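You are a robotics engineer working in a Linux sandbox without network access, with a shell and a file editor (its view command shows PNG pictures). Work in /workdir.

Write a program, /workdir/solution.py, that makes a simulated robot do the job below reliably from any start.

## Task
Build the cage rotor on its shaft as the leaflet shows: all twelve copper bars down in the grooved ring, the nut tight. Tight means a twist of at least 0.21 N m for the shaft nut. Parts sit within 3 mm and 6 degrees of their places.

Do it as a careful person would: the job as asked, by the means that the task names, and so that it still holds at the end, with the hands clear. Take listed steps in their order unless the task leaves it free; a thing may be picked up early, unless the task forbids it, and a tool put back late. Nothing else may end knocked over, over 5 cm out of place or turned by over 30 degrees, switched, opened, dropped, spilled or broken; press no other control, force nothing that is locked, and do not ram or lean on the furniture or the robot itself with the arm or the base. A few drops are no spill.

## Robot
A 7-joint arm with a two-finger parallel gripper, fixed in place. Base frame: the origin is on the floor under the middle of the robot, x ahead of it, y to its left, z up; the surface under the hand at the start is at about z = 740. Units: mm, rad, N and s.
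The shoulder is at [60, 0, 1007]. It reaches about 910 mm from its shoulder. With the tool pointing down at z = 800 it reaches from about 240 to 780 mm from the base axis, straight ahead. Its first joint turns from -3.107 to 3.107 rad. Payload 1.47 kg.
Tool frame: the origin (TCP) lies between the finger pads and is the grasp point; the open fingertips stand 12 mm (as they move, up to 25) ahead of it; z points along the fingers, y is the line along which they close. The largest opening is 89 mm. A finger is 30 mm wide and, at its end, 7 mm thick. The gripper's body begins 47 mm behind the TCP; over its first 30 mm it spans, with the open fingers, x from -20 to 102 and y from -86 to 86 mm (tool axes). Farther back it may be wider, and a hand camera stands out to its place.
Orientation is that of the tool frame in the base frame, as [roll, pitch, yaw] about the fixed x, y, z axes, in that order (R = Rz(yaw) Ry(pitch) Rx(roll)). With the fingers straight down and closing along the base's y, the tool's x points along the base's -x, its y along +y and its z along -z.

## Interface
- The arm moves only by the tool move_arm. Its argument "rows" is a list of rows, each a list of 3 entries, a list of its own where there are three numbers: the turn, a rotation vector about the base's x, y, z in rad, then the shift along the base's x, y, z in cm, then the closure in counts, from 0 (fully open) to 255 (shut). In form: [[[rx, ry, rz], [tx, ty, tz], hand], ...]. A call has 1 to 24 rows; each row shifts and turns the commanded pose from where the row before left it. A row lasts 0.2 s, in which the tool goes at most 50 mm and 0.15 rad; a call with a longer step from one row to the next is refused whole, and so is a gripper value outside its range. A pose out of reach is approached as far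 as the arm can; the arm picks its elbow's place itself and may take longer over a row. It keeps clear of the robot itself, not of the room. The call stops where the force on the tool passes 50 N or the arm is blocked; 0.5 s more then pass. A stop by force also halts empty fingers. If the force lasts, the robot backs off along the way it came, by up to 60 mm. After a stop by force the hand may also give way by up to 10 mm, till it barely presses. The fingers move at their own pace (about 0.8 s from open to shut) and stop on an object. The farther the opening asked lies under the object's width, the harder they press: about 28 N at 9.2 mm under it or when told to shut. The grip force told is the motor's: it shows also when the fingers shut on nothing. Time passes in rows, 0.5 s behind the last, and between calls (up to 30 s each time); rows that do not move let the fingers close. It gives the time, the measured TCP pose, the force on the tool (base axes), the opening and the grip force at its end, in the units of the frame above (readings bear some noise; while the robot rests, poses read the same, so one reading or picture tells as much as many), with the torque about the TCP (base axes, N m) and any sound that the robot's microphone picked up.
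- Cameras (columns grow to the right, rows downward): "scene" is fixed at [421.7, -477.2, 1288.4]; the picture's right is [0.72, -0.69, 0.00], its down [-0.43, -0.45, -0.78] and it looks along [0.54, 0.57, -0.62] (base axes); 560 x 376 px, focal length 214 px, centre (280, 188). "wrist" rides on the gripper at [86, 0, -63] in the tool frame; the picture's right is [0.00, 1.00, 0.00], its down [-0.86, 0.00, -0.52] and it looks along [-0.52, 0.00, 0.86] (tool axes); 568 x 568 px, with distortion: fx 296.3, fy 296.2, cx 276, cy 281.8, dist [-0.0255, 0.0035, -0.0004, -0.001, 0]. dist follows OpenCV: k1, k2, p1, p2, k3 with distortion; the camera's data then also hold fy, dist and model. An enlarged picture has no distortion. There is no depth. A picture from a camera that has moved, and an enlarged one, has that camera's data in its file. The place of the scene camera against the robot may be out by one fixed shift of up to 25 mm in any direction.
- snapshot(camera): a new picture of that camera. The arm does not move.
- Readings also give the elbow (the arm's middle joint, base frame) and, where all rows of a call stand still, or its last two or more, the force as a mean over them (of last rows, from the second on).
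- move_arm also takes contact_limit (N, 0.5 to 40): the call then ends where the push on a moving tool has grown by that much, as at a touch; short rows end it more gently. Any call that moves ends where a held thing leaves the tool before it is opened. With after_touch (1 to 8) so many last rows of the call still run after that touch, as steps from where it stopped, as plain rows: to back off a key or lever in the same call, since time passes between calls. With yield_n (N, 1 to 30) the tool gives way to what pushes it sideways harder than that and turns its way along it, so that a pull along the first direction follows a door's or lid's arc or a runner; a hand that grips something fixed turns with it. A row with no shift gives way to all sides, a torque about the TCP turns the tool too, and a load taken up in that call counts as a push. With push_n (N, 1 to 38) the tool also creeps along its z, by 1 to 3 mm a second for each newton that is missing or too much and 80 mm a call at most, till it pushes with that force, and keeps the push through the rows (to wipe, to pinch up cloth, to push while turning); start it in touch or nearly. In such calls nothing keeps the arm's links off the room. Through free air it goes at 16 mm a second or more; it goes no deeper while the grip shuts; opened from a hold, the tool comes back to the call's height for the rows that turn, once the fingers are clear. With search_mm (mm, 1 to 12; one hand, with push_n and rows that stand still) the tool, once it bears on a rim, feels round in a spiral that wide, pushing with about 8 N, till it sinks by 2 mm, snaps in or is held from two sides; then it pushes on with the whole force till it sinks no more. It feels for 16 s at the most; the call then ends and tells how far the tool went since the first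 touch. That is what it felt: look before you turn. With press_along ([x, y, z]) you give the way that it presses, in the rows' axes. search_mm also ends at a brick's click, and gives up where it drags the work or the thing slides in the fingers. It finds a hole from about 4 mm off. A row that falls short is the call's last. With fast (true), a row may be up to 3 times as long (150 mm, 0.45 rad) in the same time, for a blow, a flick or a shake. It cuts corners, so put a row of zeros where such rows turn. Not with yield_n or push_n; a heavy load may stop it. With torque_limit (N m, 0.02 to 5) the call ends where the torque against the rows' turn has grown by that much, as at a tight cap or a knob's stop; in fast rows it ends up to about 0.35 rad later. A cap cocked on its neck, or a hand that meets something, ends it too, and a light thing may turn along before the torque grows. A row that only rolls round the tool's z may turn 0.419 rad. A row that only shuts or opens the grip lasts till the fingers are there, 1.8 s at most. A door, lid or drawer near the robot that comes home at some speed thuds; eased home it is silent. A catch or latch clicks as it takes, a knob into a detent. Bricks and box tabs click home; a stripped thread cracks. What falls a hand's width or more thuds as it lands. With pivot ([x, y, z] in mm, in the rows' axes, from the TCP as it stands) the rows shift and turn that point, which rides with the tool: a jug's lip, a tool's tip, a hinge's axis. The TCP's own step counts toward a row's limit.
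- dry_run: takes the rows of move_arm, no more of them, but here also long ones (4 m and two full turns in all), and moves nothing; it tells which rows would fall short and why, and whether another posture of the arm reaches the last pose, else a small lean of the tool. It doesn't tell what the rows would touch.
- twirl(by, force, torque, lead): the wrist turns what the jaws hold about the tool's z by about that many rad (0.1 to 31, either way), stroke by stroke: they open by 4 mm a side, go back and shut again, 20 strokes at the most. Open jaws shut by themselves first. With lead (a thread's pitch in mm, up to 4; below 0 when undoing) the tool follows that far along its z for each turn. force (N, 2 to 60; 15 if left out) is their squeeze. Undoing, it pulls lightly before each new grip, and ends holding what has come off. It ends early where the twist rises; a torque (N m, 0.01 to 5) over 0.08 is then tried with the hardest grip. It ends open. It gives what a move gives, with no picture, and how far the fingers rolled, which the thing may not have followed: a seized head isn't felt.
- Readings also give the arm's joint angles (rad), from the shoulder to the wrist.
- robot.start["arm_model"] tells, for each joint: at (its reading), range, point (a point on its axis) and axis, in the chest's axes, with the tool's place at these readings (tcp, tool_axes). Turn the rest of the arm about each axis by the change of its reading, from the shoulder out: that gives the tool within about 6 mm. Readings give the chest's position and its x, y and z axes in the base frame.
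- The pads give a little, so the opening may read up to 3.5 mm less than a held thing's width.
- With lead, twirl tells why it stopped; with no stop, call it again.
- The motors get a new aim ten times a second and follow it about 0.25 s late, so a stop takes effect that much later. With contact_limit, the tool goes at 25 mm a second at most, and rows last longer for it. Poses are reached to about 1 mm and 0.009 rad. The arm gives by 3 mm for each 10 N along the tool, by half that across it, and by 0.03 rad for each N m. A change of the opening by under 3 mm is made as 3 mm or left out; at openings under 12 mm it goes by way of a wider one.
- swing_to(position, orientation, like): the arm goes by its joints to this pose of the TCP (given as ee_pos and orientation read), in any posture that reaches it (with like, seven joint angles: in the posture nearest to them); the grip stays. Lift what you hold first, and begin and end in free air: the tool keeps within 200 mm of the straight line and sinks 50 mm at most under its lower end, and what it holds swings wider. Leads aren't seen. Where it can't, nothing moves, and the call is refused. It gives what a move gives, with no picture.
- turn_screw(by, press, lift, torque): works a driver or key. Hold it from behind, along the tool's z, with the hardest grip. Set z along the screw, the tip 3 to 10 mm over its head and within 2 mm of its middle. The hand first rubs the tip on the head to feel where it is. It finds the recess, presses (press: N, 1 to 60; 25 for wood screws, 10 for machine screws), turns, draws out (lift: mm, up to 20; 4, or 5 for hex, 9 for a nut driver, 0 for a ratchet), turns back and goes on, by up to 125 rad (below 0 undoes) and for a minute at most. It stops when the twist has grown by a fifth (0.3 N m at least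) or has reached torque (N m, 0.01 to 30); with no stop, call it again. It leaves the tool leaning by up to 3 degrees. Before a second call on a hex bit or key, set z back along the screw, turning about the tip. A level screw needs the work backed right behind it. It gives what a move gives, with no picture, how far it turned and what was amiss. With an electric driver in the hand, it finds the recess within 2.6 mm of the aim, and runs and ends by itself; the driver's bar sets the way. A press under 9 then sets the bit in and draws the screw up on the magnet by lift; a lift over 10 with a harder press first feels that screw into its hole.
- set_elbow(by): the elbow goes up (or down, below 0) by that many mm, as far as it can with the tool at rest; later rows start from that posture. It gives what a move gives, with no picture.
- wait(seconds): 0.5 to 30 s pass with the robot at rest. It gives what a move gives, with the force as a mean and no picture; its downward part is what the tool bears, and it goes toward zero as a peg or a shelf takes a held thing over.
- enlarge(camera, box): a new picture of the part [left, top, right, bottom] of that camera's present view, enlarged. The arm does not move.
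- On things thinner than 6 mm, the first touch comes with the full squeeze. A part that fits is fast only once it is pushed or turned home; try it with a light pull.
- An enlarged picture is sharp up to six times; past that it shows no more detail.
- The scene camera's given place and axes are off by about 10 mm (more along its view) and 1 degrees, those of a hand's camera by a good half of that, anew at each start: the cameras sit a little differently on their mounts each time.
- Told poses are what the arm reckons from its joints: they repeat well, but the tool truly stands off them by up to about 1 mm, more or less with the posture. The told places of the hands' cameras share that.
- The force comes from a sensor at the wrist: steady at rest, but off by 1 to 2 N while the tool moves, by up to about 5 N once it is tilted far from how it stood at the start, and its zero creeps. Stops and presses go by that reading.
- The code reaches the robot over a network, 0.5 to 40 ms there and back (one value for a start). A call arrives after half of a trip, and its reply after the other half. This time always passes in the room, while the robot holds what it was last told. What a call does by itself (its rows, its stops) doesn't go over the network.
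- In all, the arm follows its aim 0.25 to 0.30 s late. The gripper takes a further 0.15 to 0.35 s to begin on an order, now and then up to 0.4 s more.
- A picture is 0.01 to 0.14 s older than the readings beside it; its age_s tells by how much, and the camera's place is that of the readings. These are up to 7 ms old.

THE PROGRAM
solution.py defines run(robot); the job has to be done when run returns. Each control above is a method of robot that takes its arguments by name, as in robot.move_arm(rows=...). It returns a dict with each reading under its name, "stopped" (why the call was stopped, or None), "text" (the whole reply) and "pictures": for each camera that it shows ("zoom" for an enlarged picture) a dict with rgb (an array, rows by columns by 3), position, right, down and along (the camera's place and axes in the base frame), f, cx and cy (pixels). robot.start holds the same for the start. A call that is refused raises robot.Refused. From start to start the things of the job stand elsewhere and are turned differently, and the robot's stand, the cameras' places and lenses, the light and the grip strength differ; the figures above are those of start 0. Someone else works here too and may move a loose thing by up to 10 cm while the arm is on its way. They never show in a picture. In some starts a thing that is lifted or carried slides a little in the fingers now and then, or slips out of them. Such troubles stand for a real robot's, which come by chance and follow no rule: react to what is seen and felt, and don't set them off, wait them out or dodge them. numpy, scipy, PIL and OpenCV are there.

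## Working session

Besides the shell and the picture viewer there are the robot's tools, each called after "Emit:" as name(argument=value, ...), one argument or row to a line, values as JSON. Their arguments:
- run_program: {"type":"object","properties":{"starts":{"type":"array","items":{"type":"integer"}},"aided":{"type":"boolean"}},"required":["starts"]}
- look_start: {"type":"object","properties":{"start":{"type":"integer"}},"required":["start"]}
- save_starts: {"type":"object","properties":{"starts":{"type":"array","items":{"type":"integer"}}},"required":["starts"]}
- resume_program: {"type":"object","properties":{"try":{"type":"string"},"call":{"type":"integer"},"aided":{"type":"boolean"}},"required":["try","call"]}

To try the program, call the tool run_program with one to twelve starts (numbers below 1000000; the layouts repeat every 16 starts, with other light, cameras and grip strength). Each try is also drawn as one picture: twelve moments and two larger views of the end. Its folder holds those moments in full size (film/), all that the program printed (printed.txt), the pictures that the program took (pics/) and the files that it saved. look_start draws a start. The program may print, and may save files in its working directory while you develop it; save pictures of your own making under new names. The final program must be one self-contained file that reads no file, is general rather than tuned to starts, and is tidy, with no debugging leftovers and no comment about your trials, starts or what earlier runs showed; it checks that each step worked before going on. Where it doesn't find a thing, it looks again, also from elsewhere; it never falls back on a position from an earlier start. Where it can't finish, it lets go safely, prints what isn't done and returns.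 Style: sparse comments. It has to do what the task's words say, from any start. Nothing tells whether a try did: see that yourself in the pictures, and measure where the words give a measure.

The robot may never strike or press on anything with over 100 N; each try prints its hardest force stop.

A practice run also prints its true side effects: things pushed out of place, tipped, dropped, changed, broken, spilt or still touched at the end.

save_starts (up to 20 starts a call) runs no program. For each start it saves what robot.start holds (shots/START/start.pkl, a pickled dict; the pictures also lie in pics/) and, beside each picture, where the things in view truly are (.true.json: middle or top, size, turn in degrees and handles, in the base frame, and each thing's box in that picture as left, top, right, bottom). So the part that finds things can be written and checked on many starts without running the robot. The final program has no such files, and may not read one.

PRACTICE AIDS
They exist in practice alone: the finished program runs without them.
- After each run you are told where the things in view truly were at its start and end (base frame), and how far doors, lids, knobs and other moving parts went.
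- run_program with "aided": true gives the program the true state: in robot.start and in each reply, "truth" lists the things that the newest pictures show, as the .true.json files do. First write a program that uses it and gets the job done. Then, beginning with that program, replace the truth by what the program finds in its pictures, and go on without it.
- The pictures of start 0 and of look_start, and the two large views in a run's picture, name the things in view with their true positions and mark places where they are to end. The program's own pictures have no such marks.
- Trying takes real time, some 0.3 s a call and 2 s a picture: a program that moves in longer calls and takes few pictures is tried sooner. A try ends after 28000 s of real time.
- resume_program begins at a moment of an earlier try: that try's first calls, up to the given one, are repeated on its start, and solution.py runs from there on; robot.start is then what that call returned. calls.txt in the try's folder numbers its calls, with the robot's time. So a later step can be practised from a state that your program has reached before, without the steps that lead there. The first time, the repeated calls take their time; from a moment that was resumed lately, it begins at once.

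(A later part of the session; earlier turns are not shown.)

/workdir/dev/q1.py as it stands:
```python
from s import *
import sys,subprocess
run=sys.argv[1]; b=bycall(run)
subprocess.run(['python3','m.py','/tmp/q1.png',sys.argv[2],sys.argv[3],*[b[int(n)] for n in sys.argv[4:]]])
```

View /tmp/q1.png

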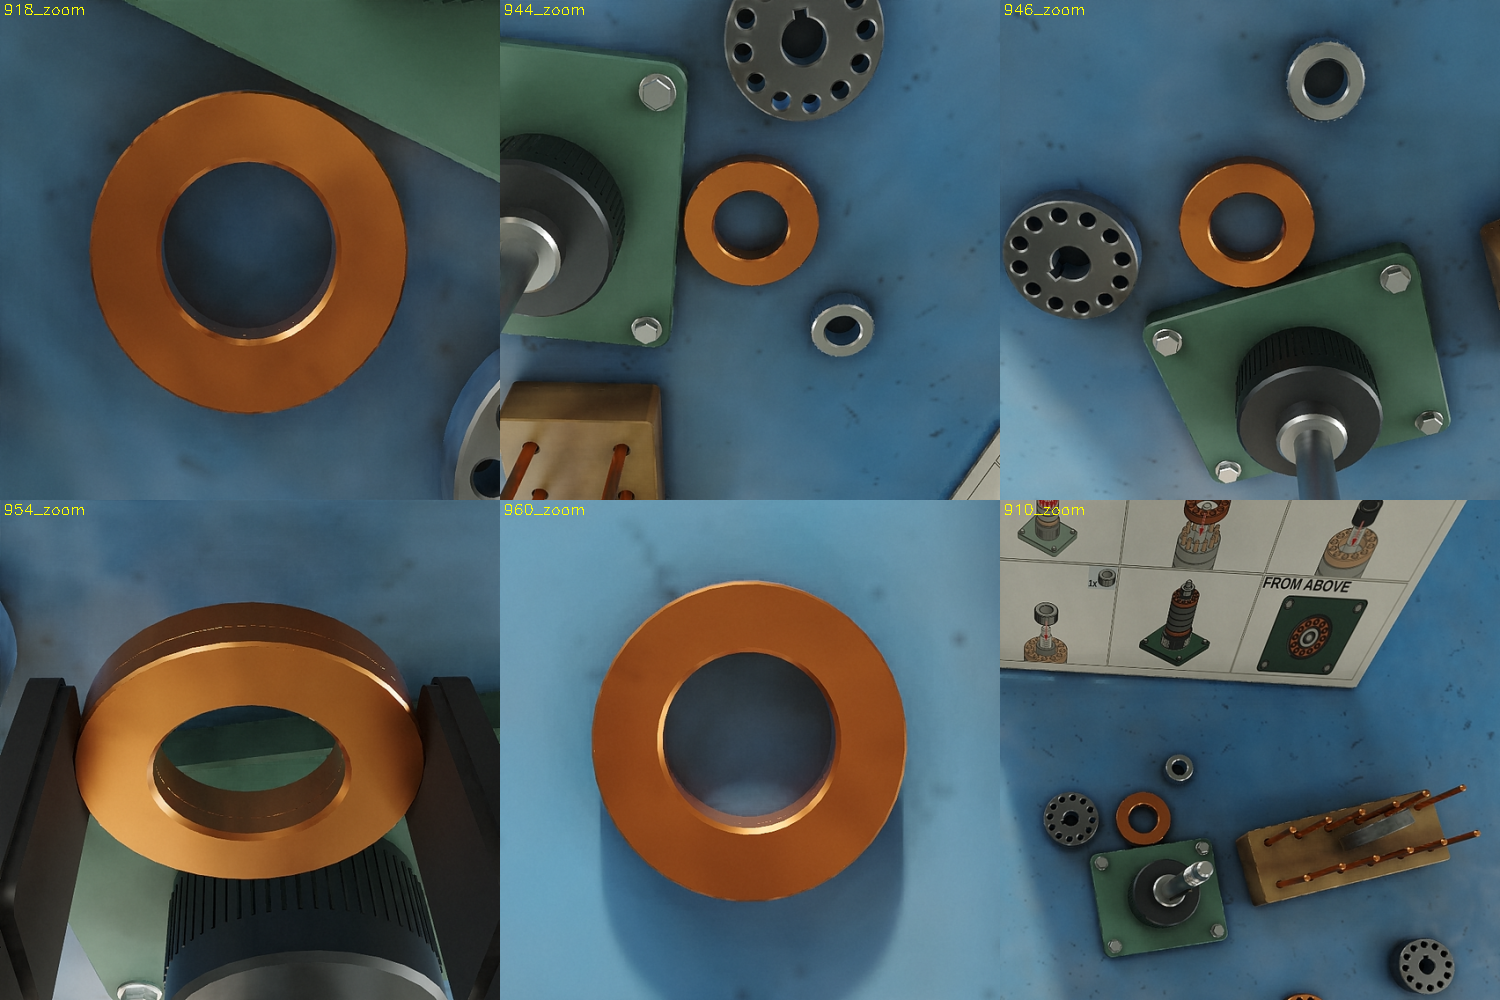

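```bash
cd /workdir && sed -n 330,590p src/c_find.py; sed -n 226,256p src/f_job.py
```

```text
    expected, axes = view.tool @ held, view.tool[:3, :3]
    foot, contrast = foot_in_sight(view, expected)
    ray = unit(foot - view.eye)
    field = cv2.GaussianBlur(view.field, (0, 0), 0.3 * view.scale(carry(expected, 37 * Z)))
    aside = -0.12 * carry(inverse(view.tool), view.eye)[1] * axes[:, 1]

    def copper(points):
        red, green, _ = view.colour(points + aside).T
        return np.clip((red - green) / (red + green + 10), 0.06, 0.2).mean()

    def match(depth):
        pose = swung_to(foot + depth * ray, expected, view.tool)
        points, tangents = placed(circle(2, 37, count=24), pose)
        across = abs(tangents @ axes[:, 1])
        back = -heading(bearing(carry(inverse(pose), view.eye)))
        shank, beyond = np.outer(np.linspace(26, 37, 12), Z), 37 * Z + np.outer(np.linspace(3, 12, 12), back)
        risen = max(0, (pose - expected)[:3, 3] @ expected[:3, 2])
        return (view.agreement(points, tangents, field) @ across / across.sum() - 0.003 * abs(depth) - 0.03 * risen
                + 5 * (copper(carry(pose, shank)) - copper(carry(pose, beyond))))

    depth = max(np.arange(-45, 45, 0.3), key=match)
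    if DEBUG: log('   depth', depth, contrast, match(depth), match(0))  #D
    pose = swung_to(foot + depth * ray, expected, view.tool)
    pose = refine(view, lambda eye: [flanks(3, -35, -15, eye, count=30)], pose, [1], 0.4, axes)
    off_centre = carry(inverse(view.tool), pose[:3, 3])[1]
    return Thing(BAR, frame((np.clip(off_centre, -0.6, 0.6) - off_centre) * axes[:, 1]) @ pose, contrast)


def fit_standing_bar(view, top, floor, spans):
    """Fits an upright bar whose top lies within the spans of the given one; their x points toward the eye."""
    axes = rotation(bearing(view.eye - top) * Z)
    pose = search(view, standing_bar_shape(10), upright(top - 37 * Z), grid(*spans, axes=axes), 0.3)
    shape = standing_bar_shape(max(6, pose[2, 3] + 37 - floor))
    pose = refine(view, shape, pose, [span[0] for span in spans], 0.4, axes)
    shares = support(view, shape, pose)
    copper = redness(np.median(view.colour(carry(pose, np.outer(np.linspace(28, 37, 10), Z))), axis=0)) > 0.2
    return Thing(BAR, pose, shares.mean() * (1 if copper else 0.5))


def hole_turns(kind):
    return [(5, np.pi / 12, np.pi / 45)] if kind.hole else []


def fit_on_shaft(view, kind, seated, reach):
    """Fits a ring that sits squarely on the shaft, up to that far over its seat."""
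    twists = grid((2, reach / 2 + 1.5, 0.5), *hole_turns(kind))
    pose = search(view, on_shaft(part_shape(kind), seated), nudged(seated, np.r_[reach / 2 * Z, 0, 0, 0]), twists, 0.5)
    shape = on_shaft(part_shape(kind), pose)
    return judged(view, kind, refine(view, shape, pose, MOVE_TURN if kind.hole else MOVE, 0.8), shape)


def fit_askew(view, kind, seated, reach):
    """Fits a ring that hangs on the shaft in any way, up to that far over its seat."""
    play, shape = kind.bore - 6, on_shaft(part_shape(kind), seated)
    twists = grid((2, reach / 2 + 1.5, 1), (0, play, max(1, play / 5)), (1, play, max(1, play / 5)))
    pose = search(view, lambda eye: shape(eye)[:2], nudged(seated, np.r_[reach / 2 * Z, 0, 0, 0]), twists, 1.0)
    shape = on_shaft(part_shape(kind), pose)
    pose = refine(view, lambda eye: shape(eye)[:2], pose, ANY[:5], 2.0)
    pose = search(view, shape, pose, grid(*hole_turns(kind)), 0.5)
    return judged(view, kind, refine(view, shape, pose, ANY if kind.hole else ANY[:5], 0.8), shape)


def filled_holes(views, rack):
    """The holes of the rack in which a bar stands."""
    bars = carry(rack, RACK_HOLES)[:, None] + np.outer(np.linspace(8, 48, 14), Z)
    shifts, marks, counts = grid((0, 3, 1), (1, 3, 1))[:, None, None, :3], 0, 0
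    for view in views:
        seen = view.inside(view.project(bars), 15).all(1)
        copper = sample(copper_in(view).astype(np.float32), view.project(bars + shifts))
        marks, counts = marks + seen * copper.mean(2).max(0), counts + seen
    if DEBUG: log('   stands', marks / np.maximum(counts, 1), counts)  #D
    filled_holes.marks = marks / np.maximum(counts, 1)  #D
    return np.flatnonzero(marks > 0.65 * counts).tolist()


def flat_parts(view, level=TABLE):
    """The parts that lie flat on the level."""
    found = []
    for place, kinds in round_places(view, level + 12):
        pixel = view.project(place)
        fits = [fit_flat(view, kind, view.on_plane(pixel, level + kind.height - 0.8)[0] - (kind.height / 2 - 0.8) * Z, 1)
                for kind in kinds]
        if kinds[0] is NUT:
            fits = [max(fits, key=lambda fit: small_part_match(view, fit))]
        found.append(max(fits, key=lambda fit: fit.score))
        if DEBUG: log('   cand', place, [(f.kind.name[:5], round(f.score, 2), face_colour(view, f.kind, f.pose).round()) for f in fits])  #D
    return distinct([thing for thing in found if thing.score > 0.6])


def small_part_match(view, thing):
    """Tells the nut from the collar, by their sizes and the bright face of the nut."""
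    shape = part_shape(thing.kind)
    edges = np.mean([view.agreement(*placed(c, thing.pose)).mean() for c in curves_at(view, shape, thing.pose)[:2]])
    around = np.median(view.colour(placed(circle(24, -thing.kind.height / 2), thing.pose)[0]), axis=0)
    shine = np.log((face_colour(view, thing.kind, thing.pose)[1] + 5) / (0.6 * around[1] + 5))
    return edges + 0.3 * np.clip(shine, -1, 1) * (1 if thing.kind is NUT else -1)


def distinct(things):
    kept = []
    for thing in sorted(things, key=lambda t: -t.score - t.kind.radius / 50):
        if all(norm((thing.place - other.place)[:2]) > 0.8 * (thing.kind.radius + other.kind.radius) for other in kept):
            kept.append(thing)
    return kept


def patches(mask, origin, least, most):
    """Middle and direction of the long side of each patch of a fitting area."""
    mask = cv2.morphologyEx(mask.astype(np.uint8), cv2.MORPH_CLOSE, np.ones((5, 5)))
    mask = cv2.morphologyEx(mask, cv2.MORPH_OPEN, np.ones((9, 9)))
    for contour in cv2.findContours(mask, cv2.RETR_EXTERNAL, cv2.CHAIN_APPROX_SIMPLE)[0]:
        middle, (width, height), angle = cv2.minAreaRect(contour)
        if least < width * height < most:
            yield origin + middle, np.radians(angle + (90 if height > width else 0))


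def best_of(view, shape, guesses, twists, least):
    found = []
    for pose in guesses:
        pose = search(view, shape, pose, twists, 2.0)
        pose = refine(view, shape, refine(view, shape, pose, SLIDE_TURN, 2.5), MOVE_TURN, 1.0)
        found.append((support(view, shape, pose).mean(), pose))
        if DEBUG: log('   patch', pose[:3, 3], bearing(pose[:, 0]), support(view, shape, pose))  #D
    return [entry for entry in found if entry[0] > least]


def fixtures_in(view):
    plan, valid, origin = view.plan(PLATE_TOP)
    red, green, blue = plan.transpose(2, 0, 1)
    mask = valid & (green > 1.12 * red + 2) & (green > 1.02 * blue)
    guesses = [upright(np.r_[middle, TABLE], angle + turn)
               for middle, angle in patches(mask, origin, 8000, 24000) for turn in (0, np.pi / 2)]
    return best_of(view, fixture_shape, guesses, grid((0, 15, 3), (1, 15, 3), (5, 0.1, 0.05)), 0.6)


def racks_in(view):
    plan, valid, origin = view.plan(RACK_TOP)
    mask = valid & (redness(plan) > 0.15) & (plan[..., 1] > 0.6 * plan[..., 0])
    guesses = [upright(np.r_[middle, RACK_TOP], angle) for middle, angle in patches(mask, origin, 9000, 32000)]
    return best_of(view, rack_shape, guesses, grid((0, 21, 3), (1, 21, 3), (5, 0.2, 0.04)), 0.5)


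def bare_table(views):
    """A map of the SPOTS that show the blue table in one of the views."""
    bare = np.zeros(SPOTS.shape[:2], bool)
    for view in views:
        pixels = view.project(SPOTS)
        rgb = sample(view.rgb, pixels)
        blue = (redness(rgb) < -0.08) & (rgb[..., 2] > 1.08 * rgb[..., 1])
        bare |= view.inside(pixels) & blue & (rgb[..., 2] > 0.45 * np.median(view.rgb[..., 2]))
    labels = cv2.connectedComponents(cv2.morphologyEx(bare.astype(np.uint8), cv2.MORPH_OPEN, np.ones((3, 3))))[1]
    table = labels == np.bincount(labels[labels > 0], minlength=2).argmax()
    return cv2.morphologyEx(table.astype(np.uint8), cv2.MORPH_CLOSE, np.ones((3, 3))) > 0


def leaflet_in(views, shaft):
    """The frame at the middle of the leaflet's foot, x pointing into it, and half its width."""
    size = np.array([460, 1000])
    origin = shaft[:2] + [60, -500]
    x, y = np.meshgrid(np.arange(0, size[0], 2.0), np.arange(0, size[1], 2.0))
    points = np.dstack([x + origin[0], y + origin[1], np.full(x.shape, TABLE)])
    paper = np.full(x.shape, np.nan)
    for view in views:
        pixels = view.project(points)
        seen = view.inside(pixels) & (pixels[..., 1] < view.centre[1])
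        paper = np.fmin(paper, np.where(seen, redness(sample(view.rgb, pixels)) > -0.08, np.nan))
    paper = np.nan_to_num(paper, nan=0.5).astype(np.float32)
    along, best = np.arange(-480, 480, 4.0), (0, None)
    for angle, depth in itertools.product(np.arange(-0.4, 0.41, 0.02), np.arange(120, 360, 4.0)):
        foot = shaft[:2] + [depth, 0] + along[:, None] * heading(angle + np.pi / 2)[:2]
        behind, before = (sample(paper, (foot + d * heading(angle)[:2] - origin) / 2) for d in (5, -5))
        runs = np.convolve(behind - before, np.ones(85) / 85, 'same')
        if runs.max() > best[0]:
            best = runs.max(), upright(np.r_[foot[runs.argmax()], TABLE], angle)
    log('leaflet', best[0], best[1][:3, 3], bearing(best[1][:, 0]))  #D
    return best[1] if best[0] > 0.5 else None


# ---------------------------------------------------------------- fallen parts

def steel_in(view, kind):
    """Steel is told from the blue table, the green plate and the wooden rack by being grey or dark."""
    rgb = cv2.GaussianBlur(view.rgb, (0, 0), 1.0)
    hue, (red, green, blue) = redness(rgb), rgb.transpose(2, 0, 1)
    table = np.median(rgb[hue <= np.median(hue)], axis=0)
    grey = (hue > 0.5 * min(redness(table), -0.2)) & (hue < 0.13) & (green < 1.08 * np.maximum(red, blue) + 2)
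    grey &= (green < 1.15 * table[1]) | (kind is NUT)
    grey |= rgb.max(2) < 0.22 * table[2]
    return cv2.morphologyEx(grey.astype(np.uint8), cv2.MORPH_OPEN, np.ones((5, 5))) > 0


def strange_patches(view, kind, known):
    """A map of the patches that have the kind's colour and size and that nothing known explains, and their middles."""
    coloured = (copper_in(view) if kind.copper else steel_in(view, kind)) & ~fingers_in(view)
    rows, columns = np.nonzero(coloured[::3, ::3])
    strange = np.zeros_like(coloured[::3, ::3], np.uint8)
    strange[rows, columns] = ~known(view.eye, view.on_plane(3 * np.c_[columns, rows], TABLE))
    side, whole = 2 * kind.radius * kind.height, np.pi * kind.radius ** 2
    _, labels, stats, middles = cv2.connectedComponentsWithStats(cv2.dilate(strange, np.ones((3, 3))))
    places = view.on_plane(3 * middles, TABLE + 8)
    areas = 9 * np.bincount(labels[strange > 0], minlength=len(places)) / np.array([view.scale(p) for p in places]) ** 2
    pieces = (areas < 4 * (side + whole)) & (areas > 0)
    kept = np.kron(pieces[labels] & (strange > 0), np.ones((3, 3)))[1:, 1:]
    kept = np.pad(kept, ((0, 1), (0, 1)))[:coloured.shape[0], :coloured.shape[1]]
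    uncut = (stats[:, :2] > 0).all(1) & (stats[:, :2] + stats[:, 2:4] < strange.shape[::-1]).all(1)
    return (coloured * (0.3 + 0.7 * kept)).astype(np.float32), list(places[pieces & uncut & (areas > 0.25 * side)])


def fallen_shape(kind):
    """The outline of a part as seen from its +x and +z sides, and points within it."""
    radius, half, step = kind.radius - 0.3, kind.height / 2 - 0.4, (kind.radius + kind.height) / 12
    around, along = max(4, int(2 * np.pi * radius / step)), max(2, int(kind.height / step))
    far = circle(radius, -half, count=around)
    outline = [circle(radius, half, count=around), far[far[:, 0] > 0], flanks(kind.radius, -half, half, 1e4 * X, count=along)]
    if kind is BAR:
        return np.vstack(outline), np.outer(np.linspace(-36, 36, 24), Z)
    outline.append(circle(kind.bore, half, count=int(around * kind.bore / kind.radius)))
    return np.vstack(outline), circle(kind.radius - 3, 0, count=24)[:, :3]


def fit_fallen(views, maps, kind, near):
    """Fits a part in any attitude to several views, by a random search that narrows down."""
    random, (outline, within) = np.random.default_rng(0), fallen_shape(kind)

    def turns_to(view, places, axes):
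        toward = view.eye - places
        z = axes * np.sign((axes * toward).sum(1, keepdims=True))
        y = unit(np.cross(z, toward))
        return np.stack([np.cross(y, z), y, z], axis=1)

    def judge(view, colours, blur, places, axes):
        colours, field = (cv2.GaussianBlur(image, (0, 0), blur * view.scale(near)) for image in (colours, view.field))
        turns = turns_to(view, places, axes)
        edges = view.agreement(places[:, None] + outline[:, :3] @ turns, outline[:, 3:] @ turns, field)
        return edges.mean(1), sample(colours, view.project(places[:, None] + within @ turns)).mean(1)

    places = np.r_[near[:2], TABLE] + random.uniform([-100, -100, 0], [100, 100, 100], (8000, 3))
    axes = unit(random.normal(size=places.shape))
    for blur in np.geomspace(9, 0.35, 22):
        depth = kind.radius * np.hypot(axes[:, 0], axes[:, 1]) + kind.height / 2 * abs(axes[:, 2])
        places[:, 2] = np.maximum(places[:, 2], TABLE + depth - 1)
        edges, colours = np.stack([judge(view, colours, blur, places, axes) for view, colours in zip(views, maps)], axis=1)
        parents = np.tile(np.argsort(-(2 * edges + colours).mean(0))[:150], 16)
        noise = blur * random.lognormal(size=(len(parents), 1)) * random.normal(size=(2, len(parents), 3))
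        noise[:, :150] = 0
        noise[1, -600:] *= 100
        places, axes = places[parents] + 0.7 * noise[0], unit(axes[parents] + noise[1] / max(kind.radius, kind.height / 2))
    poses = [frame(places[0], turns_to(view, places[:1], axes[:1])[0].T) for view in views]
    score = np.mean([support(view, lambda eye: [outline], pose) for view, pose in zip(views, poses)])
    colour = np.median(colours[:, parents[0]])
    log('fallen', kind.name, places[0], axes[0], 'support', score, 'colour', colour)  #D
    pose = frame(places[0], rotation(swing(Z, axes[0] * np.sign(axes[0, 2]))))
    return Thing(kind, pose, score * (colour > 0.4), fallen=True)


DEBUG = False  #D
#D
#D
        log('flat', kind.name, seen.place, seen.place - thing.place, seen.score)  #D
        if seen.score < 0.7:
            self.bench.refuted.append((kind, thing.place))
            raise Lost(f'the {kind.name} is not where it was')
        thing.pose = upright(np.r_[seen.place[:2], thing.place[2]], bearing(seen.pose[:, 0]))
        if kind is PACK:
            marks = keyway_marks(view, seen.pose)
            log('   keyway', np.sort(marks)[::-1][:3])  #D
            thing.pose = thing.pose @ upright([0, 0, 0], HOLE_ANGLES[marks.argmax()])

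    def picture_of_held(self):
        expected = self.arm.tool @ self.held.pose
        if self.held.kind is BAR:
            return self.arm.look(carry(expected, [40 * Z, -60 * Z]), 9)
        return self.arm.look(expected[:3, 3], self.held.kind.radius + 12)

    def seen_in_hand(self):
        """The held part's pose in the hand, as a picture shows it."""
        kind, view = self.held.kind, self.picture_of_held()
        threaded = norm((carry(view.tool, self.held.place) - self.bench.shaft)[:2]) < 20
        seen = fit_held_bar(view, self.held.pose) if kind is BAR else fit_held_ring(view, kind, self.held.pose, threaded)
        pose = inverse(view.tool) @ seen.pose
        log('in hand', kind.name, seen.score, pose[:3, 3], pose[:3, 3] - self.held.place, np.degrees(turn_of(pose[:3, :3] @ self.held.pose[:3, :3].T)), 'SLIDE' * (norm(pose[:3, 3] - self.held.place) > 2.5 or kind is BAR and not alike(pose, self.held.pose)))  #D
        return pose if seen.score > 0.55 else self.held.pose

    def look_in_hand(self):
        """Corrects the held part's pose. Copper behind a bar can feign a slide, so that is checked from elsewhere."""
        poses, side = [self.held.pose, self.seen_in_hand()], frame_of(self.arm.aim)[:3, 1]
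        side = 70 * side * (1 if side @ (HOME - self.arm.aim)[:3] > 0 else -1)
        while self.held.kind is BAR and len(poses) < 4 and not any(alike(poses[-1], pose) for pose in poses[:-1]):
            self.rise_to(SHAFT_TOP + 30)
```

```bash
cd /workdir && cat src/g_build.py src/z_run.py
```

```text
# ---------------------------------------------------------------- the job

TIGHT, AIMED_TWIST, FIRM_TWIST = 0.21, 0.28, 0.36
ATTEMPTS = 12


class Job(Hand):
    def __init__(self, robot):
        super().__init__(robot)
        self.empty = set(range(12))
        self.done = 0

    def recover(self, trouble):
        """Gets clear after a surprise; what was known of the loose things no longer counts."""
        print(f'{trouble}; looking again')
        log('LOST', trouble)  #D
        self.rise_to(SHAFT_TOP + 10)
        self.bench.doubt = True

    # ------------------------------------------------------------ rings

    def over_shaft(self, bottom):
        """The stance that holds the ring level on the shaft's axis, turned to fit, its underside at that height."""
        kind, axes = self.held.kind, (frame_of(stance(self.bench.shaft, azimuth(self.bench.shaft))) @ self.held.pose)[:3, :3]
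        yaw = bearing(rotation(swing(axes[:, 2], Z)) @ axes[:, 0])
        if kind.hole:
            yaw += wrap(self.holes - yaw, 2 * np.pi if kind is PACK else np.pi / 6)
        return self.holding(upright(self.bench.shaft + (bottom + kind.height / 2) * Z, yaw))

    def release_height(self, seat):
        """How low the held ring can be taken before the hand meets the shaft or the rotor."""
        points = carry(frame_of(self.over_shaft(seat)), hand_points(2 * self.held.kind.radius + 2))
        return seat + max(0.3, self.bench.headroom(points))

    def look_on_shaft(self, kind, seat, reach=3):
        """The ring of that kind on the shaft, likely within that reach over its seat; None if there is none."""
        shaft = self.bench.shaft
        seated = upright(shaft + (seat + kind.height / 2) * Z, self.holes)

        def fits():
            if norm((self.arm.aim[:3] - shaft)[:2]) > 15 or norm(self.arm.aim[4:]) > 0.2:
                self.travel(stance(shaft + (SHAFT_TOP + 45) * Z, azimuth(shaft)))
            yield fit_on_shaft(self.arm.look(carry(seated, [0 * Z, 12 * Z]), kind.radius + 8), kind, seated, reach)
            for turn in (0, 2):
                self.travel(stance(shaft + (SHAFT_TOP + 70) * Z, azimuth(shaft) + turn))
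                view = self.arm.look([seated[:3, 3], shaft + (SHAFT_TOP + 10) * Z], kind.radius + 10)
                square, askew = (fit(view, kind, seated, SHAFT_TOP - seat) for fit in (fit_on_shaft, fit_askew))
                yield from (askew, square) if askew.score > square.score + 0.15 else (square, askew)

        for seen in fits():
            log('on shaft', kind.name, seen.score, seen.place - seated[:3, 3], np.degrees(wrap(bearing(seen.pose[:, 0]) - self.holes, np.pi / 6)))  #D
            if seen.score > 0.74 and seen.place[2] > seated[2, 3] - 3:
                return seen
        return None

    def take_back(self, thing):
        """Takes a ring that hangs too high or askew off the shaft again."""
        grasp = ring_grasp(thing, azimuth(self.bench.shaft), PAST_SHAFT)
        self.arm.closure = closure_for(2 * thing.kind.radius + 16)
        self.travel(np.r_[grasp[:2], SHAFT_TOP + 45, grasp[3:]])
        self.feel(grasp)
        self.shut_on(thing)
        self.rise_to(SHAFT_TOP + 8)
        self.set_down()

    def put_on(self, seat, engaged):
        """Feeds the held ring onto the shaft and lets go; it stays in the hand if it won't go on."""
        if self.feed(self.over_shaft, SHAFT_TOP, engaged, lambda: self.release_height(seat)):
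            self.let_go()
        self.rise_to(SHAFT_TOP + 18)

    def seated(self, kind, seat):
        """Whether a ring of the kind lies on that seat; one that hangs higher is taken off again."""
        seen = self.look_on_shaft(kind, seat)
        if seen is None:
            self.bench.doubt = True
            return False
        if norm(seen.place - self.bench.shaft - (seat + kind.height / 2) * Z) > 2.7 or tilt_of(seen.pose) > 0.06:
            self.take_back(seen)
            return False
        self.bench.rotor_top = max(self.bench.rotor_top, seat + kind.height)
        if kind is PACK:
            self.holes += wrap(bearing(seen.pose[:, 0]) - self.holes, np.pi / 6) / 2
        return True

    def mount(self, kind, seat, engaged, count=1):
        offered = False
        for _ in range(ATTEMPTS):
            try:
                if self.held:
                    self.set_down()
                elif offered and self.seated(kind, seat):
                    return
                offered = False
                self.take(kind, count)
                offered = True
                self.put_on(seat, engaged)
            except Lost as trouble:
                self.recover(trouble)
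        raise Failed(f'the {kind.name} would not go on')

    # ------------------------------------------------------------ bars

    def hole_yaw(self, index):
        easiest = azimuth(self.bench.shaft)
        return easiest + np.clip(wrap(self.holes + HOLE_ANGLES[index] - easiest), -2.7, 2.7)

    def bar_over(self, place, yaw, bottom):
        """The stance that stands the held bar upright at the place, the tool's x toward yaw."""
        along = self.held.pose[:3, 2]
        q = stance(place, yaw, np.arctan2(along[0], -along[2]))
        return shifted(q, bottom * Z - frame_of(q)[:3, :3] @ carry(self.held.pose, -37 * Z))

    def bar_release(self, place, yaw):
        points = carry(frame_of(self.bar_over(place, yaw, BAR_SEAT)), hand_points(10))
        return BAR_SEAT + max(0.3, self.bench.headroom(points))

    def choose_hole(self, preferred):
        """The empty hole and yaw at which the held bar goes deepest."""
        options = []
        for index, turn in itertools.product(self.empty, np.arange(-3, 3.1, 0.25)):
            yaw = self.hole_yaw(index) + turn
            if all(reachable(self.bar_over(self.hole(index), yaw, z), 4) for z in (BAR_SEAT, STACK_TOP + 18)):
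                cost = self.bar_release(self.hole(index), yaw) + 4 * abs(turn) + 2 * (index != preferred)
                options.append((cost, index, yaw))
        if not options:
            raise Lost('the bar cannot be brought over a hole')
        log('hole', *min(options))  #D
        return min(options)[1:]

    def over_hole(self, index, tips):
        return gripping(self.hole(index) + tips * Z, [-BAR_ASIDE, 0, finger_tip(6)], self.hole_yaw(index), 0)

    def bar_top_in(self, index):
        """How high the bar in that hole stands; None if the hole is empty."""
        top = self.hole(index) + (BAR_SEAT + BAR.height) * Z
        for tips, reach, least in ((SHAFT_TOP + 15, 4, 0.75), (SHAFT_TOP + 45, 62, 0.5)):
            self.travel(self.over_hole(index, tips))
            view = self.arm.look([top - 12 * Z, top + reach * Z], 10)
            bar = fit_standing_bar(view, top + (reach / 2 - 1) * Z, STACK_TOP, [(1, 1.2, 0.3), (2, reach / 2 + 1, 0.4)])
            log('bar in hole', index, bar.score, bar.place[2] + 37 - top[2])  #D
            if bar.score > least:
                return bar.place[2] + BAR.height / 2
        return None

    def settle_bar(self, index):
        """Sees that the hole holds a bar, and pushes it down to the groove if it stands high."""
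        home = BAR_SEAT + BAR.height
        for limit in (8, 14, 20, None):
            top = self.bar_top_in(index)
            if top is None:
                self.bench.doubt = True
                return False
            if top < home + (2.5 if limit else 3.3):
                self.empty.discard(index)
                self.bench.rotor_top = home
                return True
            if limit:
                self.arm.grip(0)
                self.travel(self.over_hole(index, top + 6))
                self.feel(self.over_hole(index, home + 0.3), limit=limit, step=3)
                self.rise_to(SHAFT_TOP + 15)
        raise Failed('a bar would not go down')

    def put_in(self, index, yaw):
        """Feeds the held bar into the hole and lets go; it stays in the hand if it won't go in."""
        place = self.hole(index)
        if self.feed(lambda z: self.bar_over(place, yaw, z), STACK_TOP, STACK_TOP - 12, lambda: self.bar_release(place, yaw)):
            self.let_go()
        self.rise_to(SHAFT_TOP + 15)

    def add_bar(self):
        index = None
        for _ in range(ATTEMPTS):
            try:
                if self.held:
                    self.set_down()
                elif index is not None and self.settle_bar(index):
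                    return
                index, next_hole = None, min(self.empty, key=self.hole_yaw)
                self.take(BAR, len(self.empty), self.hole_yaw(next_hole))
                for _ in range(2):
                    if self.held:
                        index, yaw = self.choose_hole(next_hole)
                        self.put_in(index, yaw)
            except Lost as trouble:
                self.recover(trouble)
        raise Failed('a bar could not be put in')

    # ------------------------------------------------------------ the nut

    def twirl(self, by, torque):
        """Turns the nut; tells whether the twist rose to the torque."""
        self.arm.settle(self.robot.twirl(by=by, force=20, torque=torque, lead=np.sign(by) * THREAD_PITCH))
        self.arm.calls += 1  #D
        log(f'  #{self.arm.calls} twirl', by, self.arm.reply['time'], self.arm.aim, self.arm.reply['fingers rolled'], self.arm.reply['stopped'], self.arm.reply['text'][-200:].split('strokes')[-1], [l for l in self.arm.reply['text'].split('\n') if 'sound' in l or 'crack' in l or 'hear' in l])  #D
        stopped = 'twist' in (self.arm.reply['stopped'] or '')
        self.arm.grip(2 * NUT.radius + 10)
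        return stopped

    def reach_nut(self, seat):
        """Brings the open fingers round the nut; gives how far it still has to go."""
        shaft = self.bench.shaft
        self.arm.closure = closure_for(2 * NUT.radius + 10)
        self.travel(stance(shaft + (SHAFT_TOP + 45) * Z, azimuth(shaft)))
        nut = self.look_on_shaft(NUT, seat, NUT_START - seat + 3)
        if nut is None:
            raise Failed('the nut is not on the shaft')
        bottom = max(seat, nut.place[2] - NUT.height / 2)
        grasp = stance(shaft + (bottom + 0.5 + finger_tip(2 * NUT.radius)) * Z, azimuth(shaft))
        self.feel(shifted(grasp, 15 * Z), grasp)
        self.arm.picture()
        self.feel(grasp)
        return bottom - seat

    def tighten(self):
        """The nut is tight when it is down on the collar and, after a firm turn, still stands up to the twist."""
        seat, stopped = STACK_TOP + COLLAR.height, False
        for attempt in range(12):
            gap, twist = self.reach_nut(seat), AIMED_TWIST if attempt < 6 else 1.15 * TIGHT
            to_go = gap / THREAD_PITCH * 2 * np.pi
            if not stopped:
                stopped = self.twirl(min(24, 6 + to_go), twist)
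            elif gap > 2.2:
                self.twirl(to_go - 2 - (NUT_START - seat) / THREAD_PITCH * 2 * np.pi, twist)
                stopped = False
            else:
                self.twirl(3, FIRM_TWIST)
                if self.twirl(4, twist):
                    return self.rise_to(SHAFT_TOP + 18)
            self.rise_to(SHAFT_TOP + 18)
        raise Failed('the nut did not come tight')

    # ------------------------------------------------------------ the whole

    def begin(self):
        self.arm.home()
        self.find(GROOVED, 1)

    def steps(self):
        yield 'finding the parts', self.begin
        yield 'the grooved ring', lambda: self.mount(GROOVED, CHUCK_TOP, SHOULDER_TOP - 4)
        for i in range(4):
            yield f'pack {i + 1}', lambda i=i: self.mount(PACK, SHOULDER_TOP + i * PACK.height, STACK_TOP - 5, 4 - i)
        for i in range(12):
            yield f'bar {i + 1}', self.add_bar
        yield 'the drilled ring', lambda: self.mount(DRILLED, STACK_TOP, STACK_TOP + 8)
        yield 'the collar', lambda: self.mount(COLLAR, STACK_TOP, STACK_TOP + 6)
        yield 'setting the nut on', lambda: self.mount(NUT, NUT_START, NUT_START + 3)
        yield 'tightening the nut', self.tighten

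    def put_away(self):
        """Leaves the hand empty and clear; with no free spot, what it holds is lowered till it rests."""
        with contextlib.suppress(Failed, self.robot.Refused):
            if self.held:
                self.rise_to(SHAFT_TOP + 8)
                self.set_down()
        with contextlib.suppress(Failed, self.robot.Refused):
            if self.held:
                self.feel(np.r_[self.arm.aim[:2], TABLE, self.arm.aim[3:]], limit=4)
                self.let_go()
        with contextlib.suppress(Failed, self.robot.Refused):
            self.rise_to(SHAFT_TOP + 60)

    def build(self):
        steps = list(self.steps())
        try:
            for _, step in steps[self.done:]:
                checkpoint(self)  #D
                step()
                self.done += 1
            print('The rotor is built and the nut is tight.')
        except Exception as trouble:
            import traceback; log(traceback.format_exc())  #D
            print(f'Stopped: {trouble}. Not done: {", ".join(name for name, _ in steps[self.done:])}.')
            log('STOPPED', trouble)  #D
        self.put_away()


def checkpoint(job):  #D
    import pickle  #D
    def plain(v):  #D
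        if isinstance(v, Kind): return ('KIND', v.name)  #D
        if isinstance(v, (Thing, Bench, Arm)): return ('OBJ', type(v).__name__, {k: plain(x) for k, x in vars(v).items() if k not in ('robot', 'reply')})  #D
        if isinstance(v, (list, tuple)): return [plain(x) for x in v]  #D
        if isinstance(v, dict): return {k: (x[..., :0] if k == 'rgb' else plain(x)) for k, x in v.items()}  #D
        return v  #D
    log('=== STEP', job.done, 'after call', job.arm.calls)  #D
    pickle.dump({k: plain(v) for k, v in vars(job).items() if k != 'robot'}, open(f'state_{job.arm.calls}.pkl', 'wb'))  #D
#D
#D
def run(robot):
    Job(robot).build()
```

```bash
cd /workdir/dev && python3 q1.py 023_start7 3 500 280 285 287 316 318 320; cd ..; grep -c . /dev/null; grep -h "left the hand" runs/01[0167]_start*/log.txt | sort | uniq -c; sed -n 256,282p src/f_job.py; sed -n '540,815p' runs/023_start7/log.txt | grep -v "^  #" | cut -c1-150 | grep -v "^rack\|UNWIND" | head -50
```

```text
0
      1 LOST the copper bar has left the hand
      5 LOST the lamination pack has left the hand
      1 LOST the shaft nut has left the hand
      1 LOST the spacer collar has left the hand
            self.rise_to(SHAFT_TOP + 30)
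            self.travel(pulled_in(shifted(self.arm.aim, side)))
            poses.append(self.seen_in_hand())
        self.held.pose = poses[-1]

    def look_at_foot(self):
        """A bar that bears on the stack beside its hole has its foot where the line of sight meets the stack."""
        view = self.picture_of_held()
        expected = view.tool @ self.held.pose
        seen, contrast = foot_in_sight(view, expected)
        foot = view.on_plane(view.project(seen), STACK_TOP)[0]
        off_hole = min(norm((foot - self.hole(index))[:2]) for index in range(12))
        log('   foot', foot - carry(expected, -37 * Z), 'off hole', off_hole, contrast)  #D
        if contrast > 0.55 and off_hole > 1.5 and norm(foot - carry(expected, -37 * Z)) < 12:
            self.held.pose = inverse(view.tool) @ swung_to(foot, expected, view.tool)

    # ------------------------------------------------------------ taking and putting down

    def grasps(self, thing, tilt):
        """Stances at that tilt which close the fingers across the part, each with what it costs later on."""
        if thing.kind is BAR:
            for yaw, along in itertools.product(bearing(thing.pose[:, 2]) + np.array([0, np.pi]), (27, 13, 0, -13, -27)):
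                q = cross_grasp(thing, yaw, tilt, along)
                yield q, 0 if self.fit_to_seat(thing, q) else 8
            return
        level = tilt_of(thing.pose) < 0.1
        for yaw in azimuth(thing.place) + np.arange(-2.8, 2.81, 0.14) if level else bearing(thing.pose[:, 2]) + np.array([0, np.pi]):
LOST something is in the way of the spacer collar
hunt spacer collar [[587.0, -438.0], [587.0, -438.0], [569.0, -470.0], [839.0, -45.0]]
fallen spacer collar [ 561.58 -421.31  782.37] [ 0.94  0.15 -0.31] support 0.531 colour 0.976
fallen spacer collar [818.81 -35.49 752.24] [0.17 0.99 0.03] support 0.383 colour 0.987
hunt spacer collar [[956.0, -77.0], [564.0, -449.0]]
fallen spacer collar [975.69 -89.72 801.06] [ 0.15 -0.94 -0.3 ] support 0.284 colour 0.3
fallen spacer collar [ 557.5  -414.48  814.51] [-0.94 -0.17  0.29] support 0.671 colour 0.979
drag spacer collar 44.11 [ 562.61 -424.81  853.08   -0.7    -0.01   -0.02] [45.  0.  0.]
hunt spacer collar [[573.0, -395.0], [573.0, -396.0], [869.0, 95.0], [559.0, -427.0], [870.0, 388.0], [844.0, -45.0]]
fallen spacer collar [ 544.46 -369.17  810.09] [ 0.96 -0.07 -0.26] support 0.523 colour 0.695
fallen spacer collar [951.56 122.43 818.98] [ 0.67 -0.    0.74] support 0.424 colour 0.253
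fallen spacer collar [1001.31  474.52  765.8 ] [-0.65  0.01 -0.76] support 0.23 colour 0.3
fallen spacer collar [818.85 -35.76 752.13] [0.18 0.98 0.01] support 0.383 colour 0.974
hunt spacer collar [[956.0, -77.0], [555.0, -407.0], [555.0, -408.0], [809.0, -40.0]]
fallen spacer collar [977.97 -92.35 800.5 ] [ 0.27 -0.96 -0.1 ] support 0.296 colour 0.3
fallen spacer collar [ 546.56 -376.9   815.3 ] [ 0.96  0.2  -0.21] support 0.56 colour 0.71
fallen spacer collar [823.88 -36.8  752.14] [0.18 0.98 0.01] support 0.407 colour 0.885
hunt spacer collar [[593.0, -399.0], [534.0, -276.0], [578.0, -411.0]]
fallen spacer collar [ 555.06 -394.69  795.24] [ 0.89  0.23 -0.39] support 0.477 colour 0.935
fallen spacer collar [ 545.28 -367.83  804.31] [ 0.99  0.08 -0.09] support 0.399 colour 0.787
hunt spacer collar [[564.0, -432.0], [846.0, -46.0], [716.0, 341.0], [716.0, 280.0]]
fallen spacer collar [ 545.94 -375.96  816.84] [-0.94 -0.22  0.26] support 0.605 colour 0.67
fallen spacer collar [818.87 -35.44 752.2 ] [-0.17 -0.98 -0.03] support 0.379 colour 0.892
fallen spacer collar [794.96 528.83 753.8 ] [0.   0.63 0.78] support 0.218 colour 0.3
hunt spacer collar [[551.0, -422.0], [568.0, -392.0], [568.0, -392.0], [600.0, -397.0], [597.0, -368.0]]
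fallen spacer collar [ 546.36 -378.08  812.4 ] [-0.94 -0.21  0.28] support 0.621 colour 0.705
fallen spacer collar [ 553.45 -373.08  816.  ] [0.89 0.33 0.33] support 0.514 colour 0.741
FAILED spacer collar no spacer collar was found
```

View /tmp/q1.png

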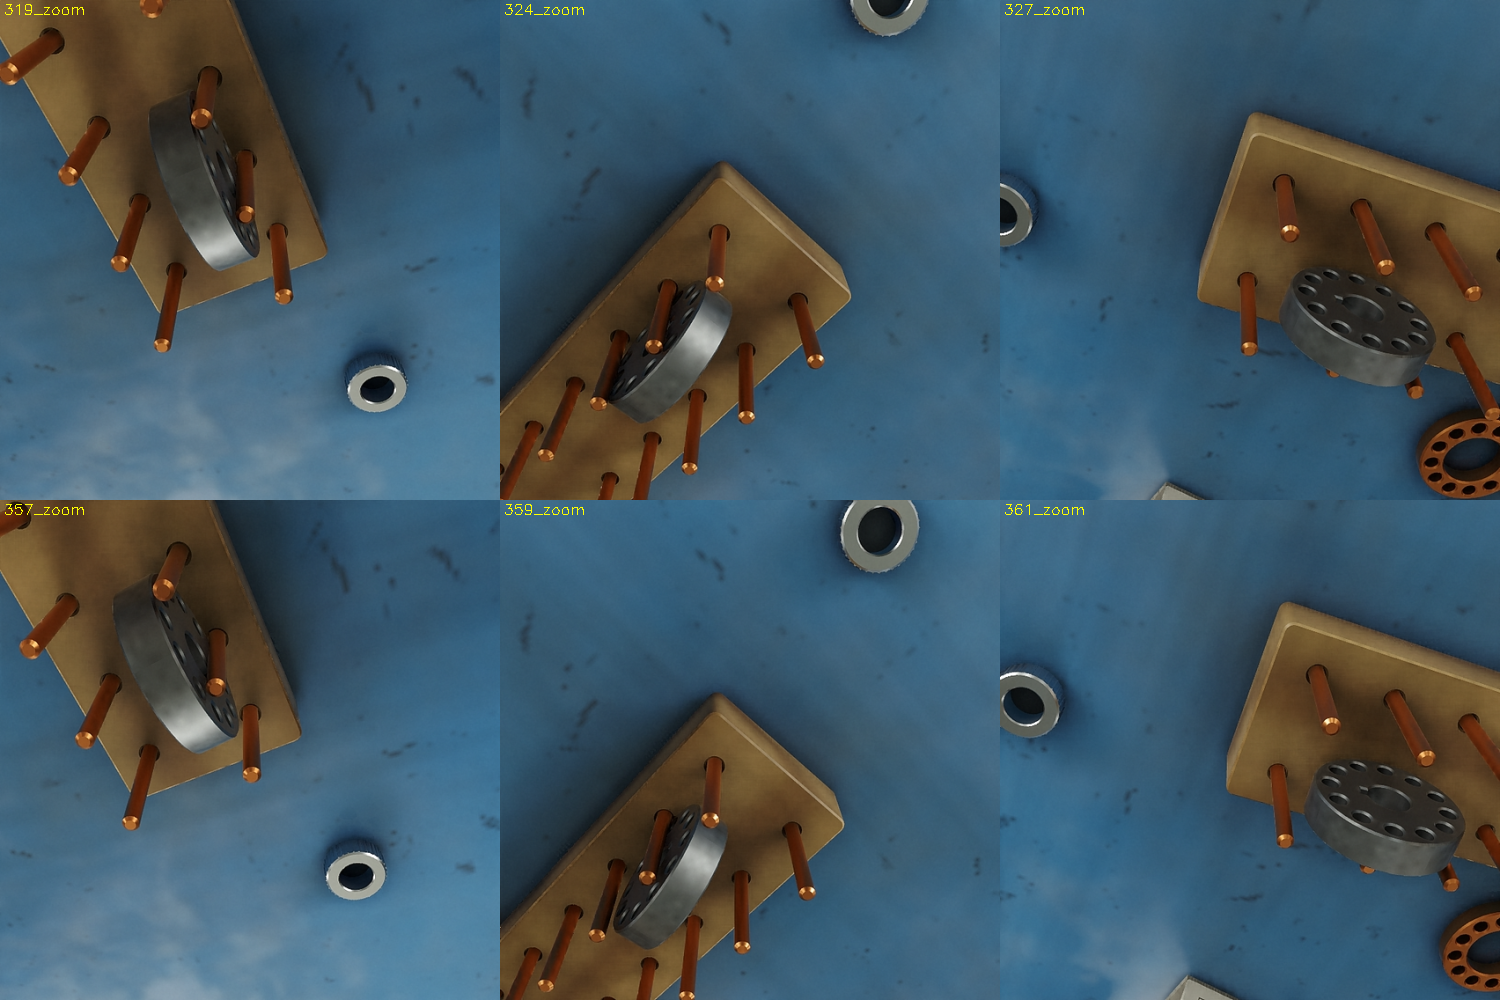

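```bash
cd /workdir/dev && python3 q1.py 023_start7 3 500 309 311 313; cat ../src/b_view.py; cat off.py
```

```text
# ---------------------------------------------------------------- pictures

def told_frame(picture):
    u, _, v = np.linalg.svd(np.transpose([picture['right'], picture['down'], picture['along']]))
    return frame(picture['position'], u @ v)


def mounted(told, mount):
    return told @ frame(mount[:3], rotation(mount[3:]))


def sample(image, pixels):
    flat = np.asarray(pixels, np.float32).reshape(-1, 2)
    padded = np.vstack([flat, np.zeros((-len(flat) % 1024, 2), np.float32)]).reshape(-1, 1024, 2)
    values = cv2.remap(image, padded, None, cv2.INTER_LINEAR, borderMode=cv2.BORDER_REPLICATE)
    return values.reshape(-1, *image.shape[2:])[:len(flat)].reshape(*pixels.shape[:-1], *image.shape[2:])


def edge_field(tones):
    """Edge directions as double-angle vectors, whose length saturates for clear edges."""
    gx = cv2.Sobel(tones, cv2.CV_32F, 1, 0, scale=1 / 8)
    gy = cv2.Sobel(tones, cv2.CV_32F, 0, 1, scale=1 / 8)
    xx, yy, xy = (gx * gx).sum(2), (gy * gy).sum(2), (gx * gy).sum(2)
    floor = max(0.15 ** 2, 6 * float(np.median(xx + yy)))
    return np.dstack([xx - yy, 2 * xy]) / (xx + yy + floor)[..., None], np.sqrt(floor)


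class View:
    """One picture with its camera; mount is the shared correction of the camera's pose."""

    def __init__(self, picture, mount):
        self.rgb = np.asarray(picture['rgb'], np.float32)
        self.f, self.centre = picture['f'], np.array([picture['cx'], picture['cy']])
        self.told, self.mount = told_frame(picture), mount
        self.tones = cv2.GaussianBlur(np.sqrt(self.rgb + 4), (0, 0), 0.8)
        self.field, self.grain = edge_field(self.tones)

    @property
    def pose(self):
        return mounted(self.told, self.mount)

    @property
    def eye(self):
        return self.pose[:3, 3]

    def project(self, points):
        seen = carry(inverse(self.pose), points)
        return seen[..., :2] / np.maximum(seen[..., 2:], 1) * self.f + self.centre

    def inside(self, pixels, border=3):
        return ((pixels > border) & (pixels < np.array(self.rgb.shape[1::-1]) - 1 - border)).all(-1)

    def scale(self, point):
        """Pixels to the millimetre."""
        return self.f / max(carry(inverse(self.pose), point)[2], 20)

    def on_plane(self, pixels, z):
        rays = np.c_[(np.reshape(pixels, (-1, 2)) - self.centre) / self.f, np.ones(np.size(pixels) // 2)]
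        rays = rays @ self.pose[:3, :3].T
        return self.eye + rays * ((z - self.eye[2]) / np.minimum(rays[:, 2], -0.3))[:, None]

    def colour(self, points):
        return sample(self.rgb, self.project(points))

    def plan(self, z):
        """The picture laid on the plane z, one pixel to the mm, with its validity and origin."""
        rows, columns = self.rgb.shape[:2]
        corners = self.on_plane([[0, 0], [columns, 0], [0, rows], [columns, rows]], z)[:, :2]
        low = np.maximum(corners.min(0), [120, -800]).astype(int)
        high = np.maximum(np.minimum(corners.max(0), [1080, 620]).astype(int), low + 80)
        x, y = np.meshgrid(np.arange(low[0], high[0]), np.arange(low[1], high[1]))
        pixels = self.project(np.dstack([x, y, np.full(x.shape, z)]))
        blur = 0.4 * self.scale(np.r_[(low + high) / 2, z])
        return sample(cv2.GaussianBlur(self.rgb, (0, 0), blur), pixels), self.inside(pixels), low

    def normals(self, points, tangents):
        pixels = self.project(points)
        along = self.project(points + 0.01 * tangents) - pixels
        along /= np.maximum(np.linalg.norm(along, axis=-1, keepdims=True), 1e-12)
        return pixels, along[..., ::-1] * [-1, 1]

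    def agreement(self, points, tangents, field=None):
        """How clearly an edge of the expected direction runs through each point."""
        pixels, normal = self.normals(points, tangents)
        found = sample(self.field if field is None else field, pixels)
        nx, ny = normal[..., 0], normal[..., 1]
        return (found[..., 0] * (nx * nx - ny * ny) + found[..., 1] * 2 * nx * ny) * self.inside(pixels)

    def edge_offsets(self, points, tangents, spread):
        """For each point: pixels per mm of its motion, pixels to the edge nearby, and a weight."""
        pixels, normal = self.normals(points, tangents)
        steps = np.linspace(-2.5 * spread - 1, 2.5 * spread + 1, int(min(61, 10 * spread + 9)))
        line = pixels[:, None] + normal[:, None] * steps[:, None]
        side = max(0.7, spread / 12) * normal[:, None]
        strength = np.linalg.norm(sample(self.tones, line + side) - sample(self.tones, line - side), axis=2)
        pull = strength ** 3 * np.exp(-steps ** 2 / (2 * spread ** 2)) + 1e-12
        offset = (pull * steps).sum(1) / pull.sum(1)
        strength = (pull * strength).sum(1) / pull.sum(1)
        weight = self.inside(pixels) * strength ** 2 / (strength ** 2 + (4 * self.grain) ** 2)
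        slope = np.stack([((self.project(points + 0.01 * axis) - pixels) * normal).sum(1) / 0.01
                          for axis in (X, Y, Z)], axis=1)
        return slope, offset, weight / (1 + (offset / spread) ** 2)


import json, glob, time, sys, numpy as np, cv2
import sol
from sol import *
np.set_printoptions(precision=2,suppress=True,linewidth=200)
sol.log=lambda *w: print(*[round(float(x),3) if isinstance(x,(float,np.floating)) else x for x in w])
def pic(f):
    c=json.load(open(f[:-4]+'.json')); c['rgb']=cv2.imread(f)[...,::-1]; return c
def zooms(run): return sorted(glob.glob(f'/workdir/runs/{run}/pics/*zoom.png'),key=lambda f:int(f.split('/')[-1].split('_')[0]))
def bycall(run):
    import re
    L=open(f'/workdir/runs/{run}/log.txt').read()
    return dict(zip([int(x) for x in re.findall(r'#(\d+) pic',L)],zooms(run)))
def mount_of(run):
    import re
    l=[l for l in open(f'/workdir/runs/{run}/log.txt') if l.startswith('mount')][-1]
    v=[np.array(x.split(),float) for x in re.findall(r'\[([^\]]*)\]',l)[:3]]
    return np.r_[v[0],v[1]/100],v[2]
def overlay(view,items,s=1):
    im=cv2.resize(np.ascontiguousarray(view.rgb[...,::-1]).astype(np.uint8),None,fx=s,fy=s,interpolation=cv2.INTER_CUBIC)
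    for shape,pose in items:
        for c in curves_at(view,shape,pose):
            for u in view.project(placed(c,pose)[0]): cv2.circle(im,tuple(int(x) for x in np.clip(((u+0.5)*s-0.5)*16,-1e5,1e5)),10,(0,255,0),-1,cv2.LINE_AA,4)
    return im
```

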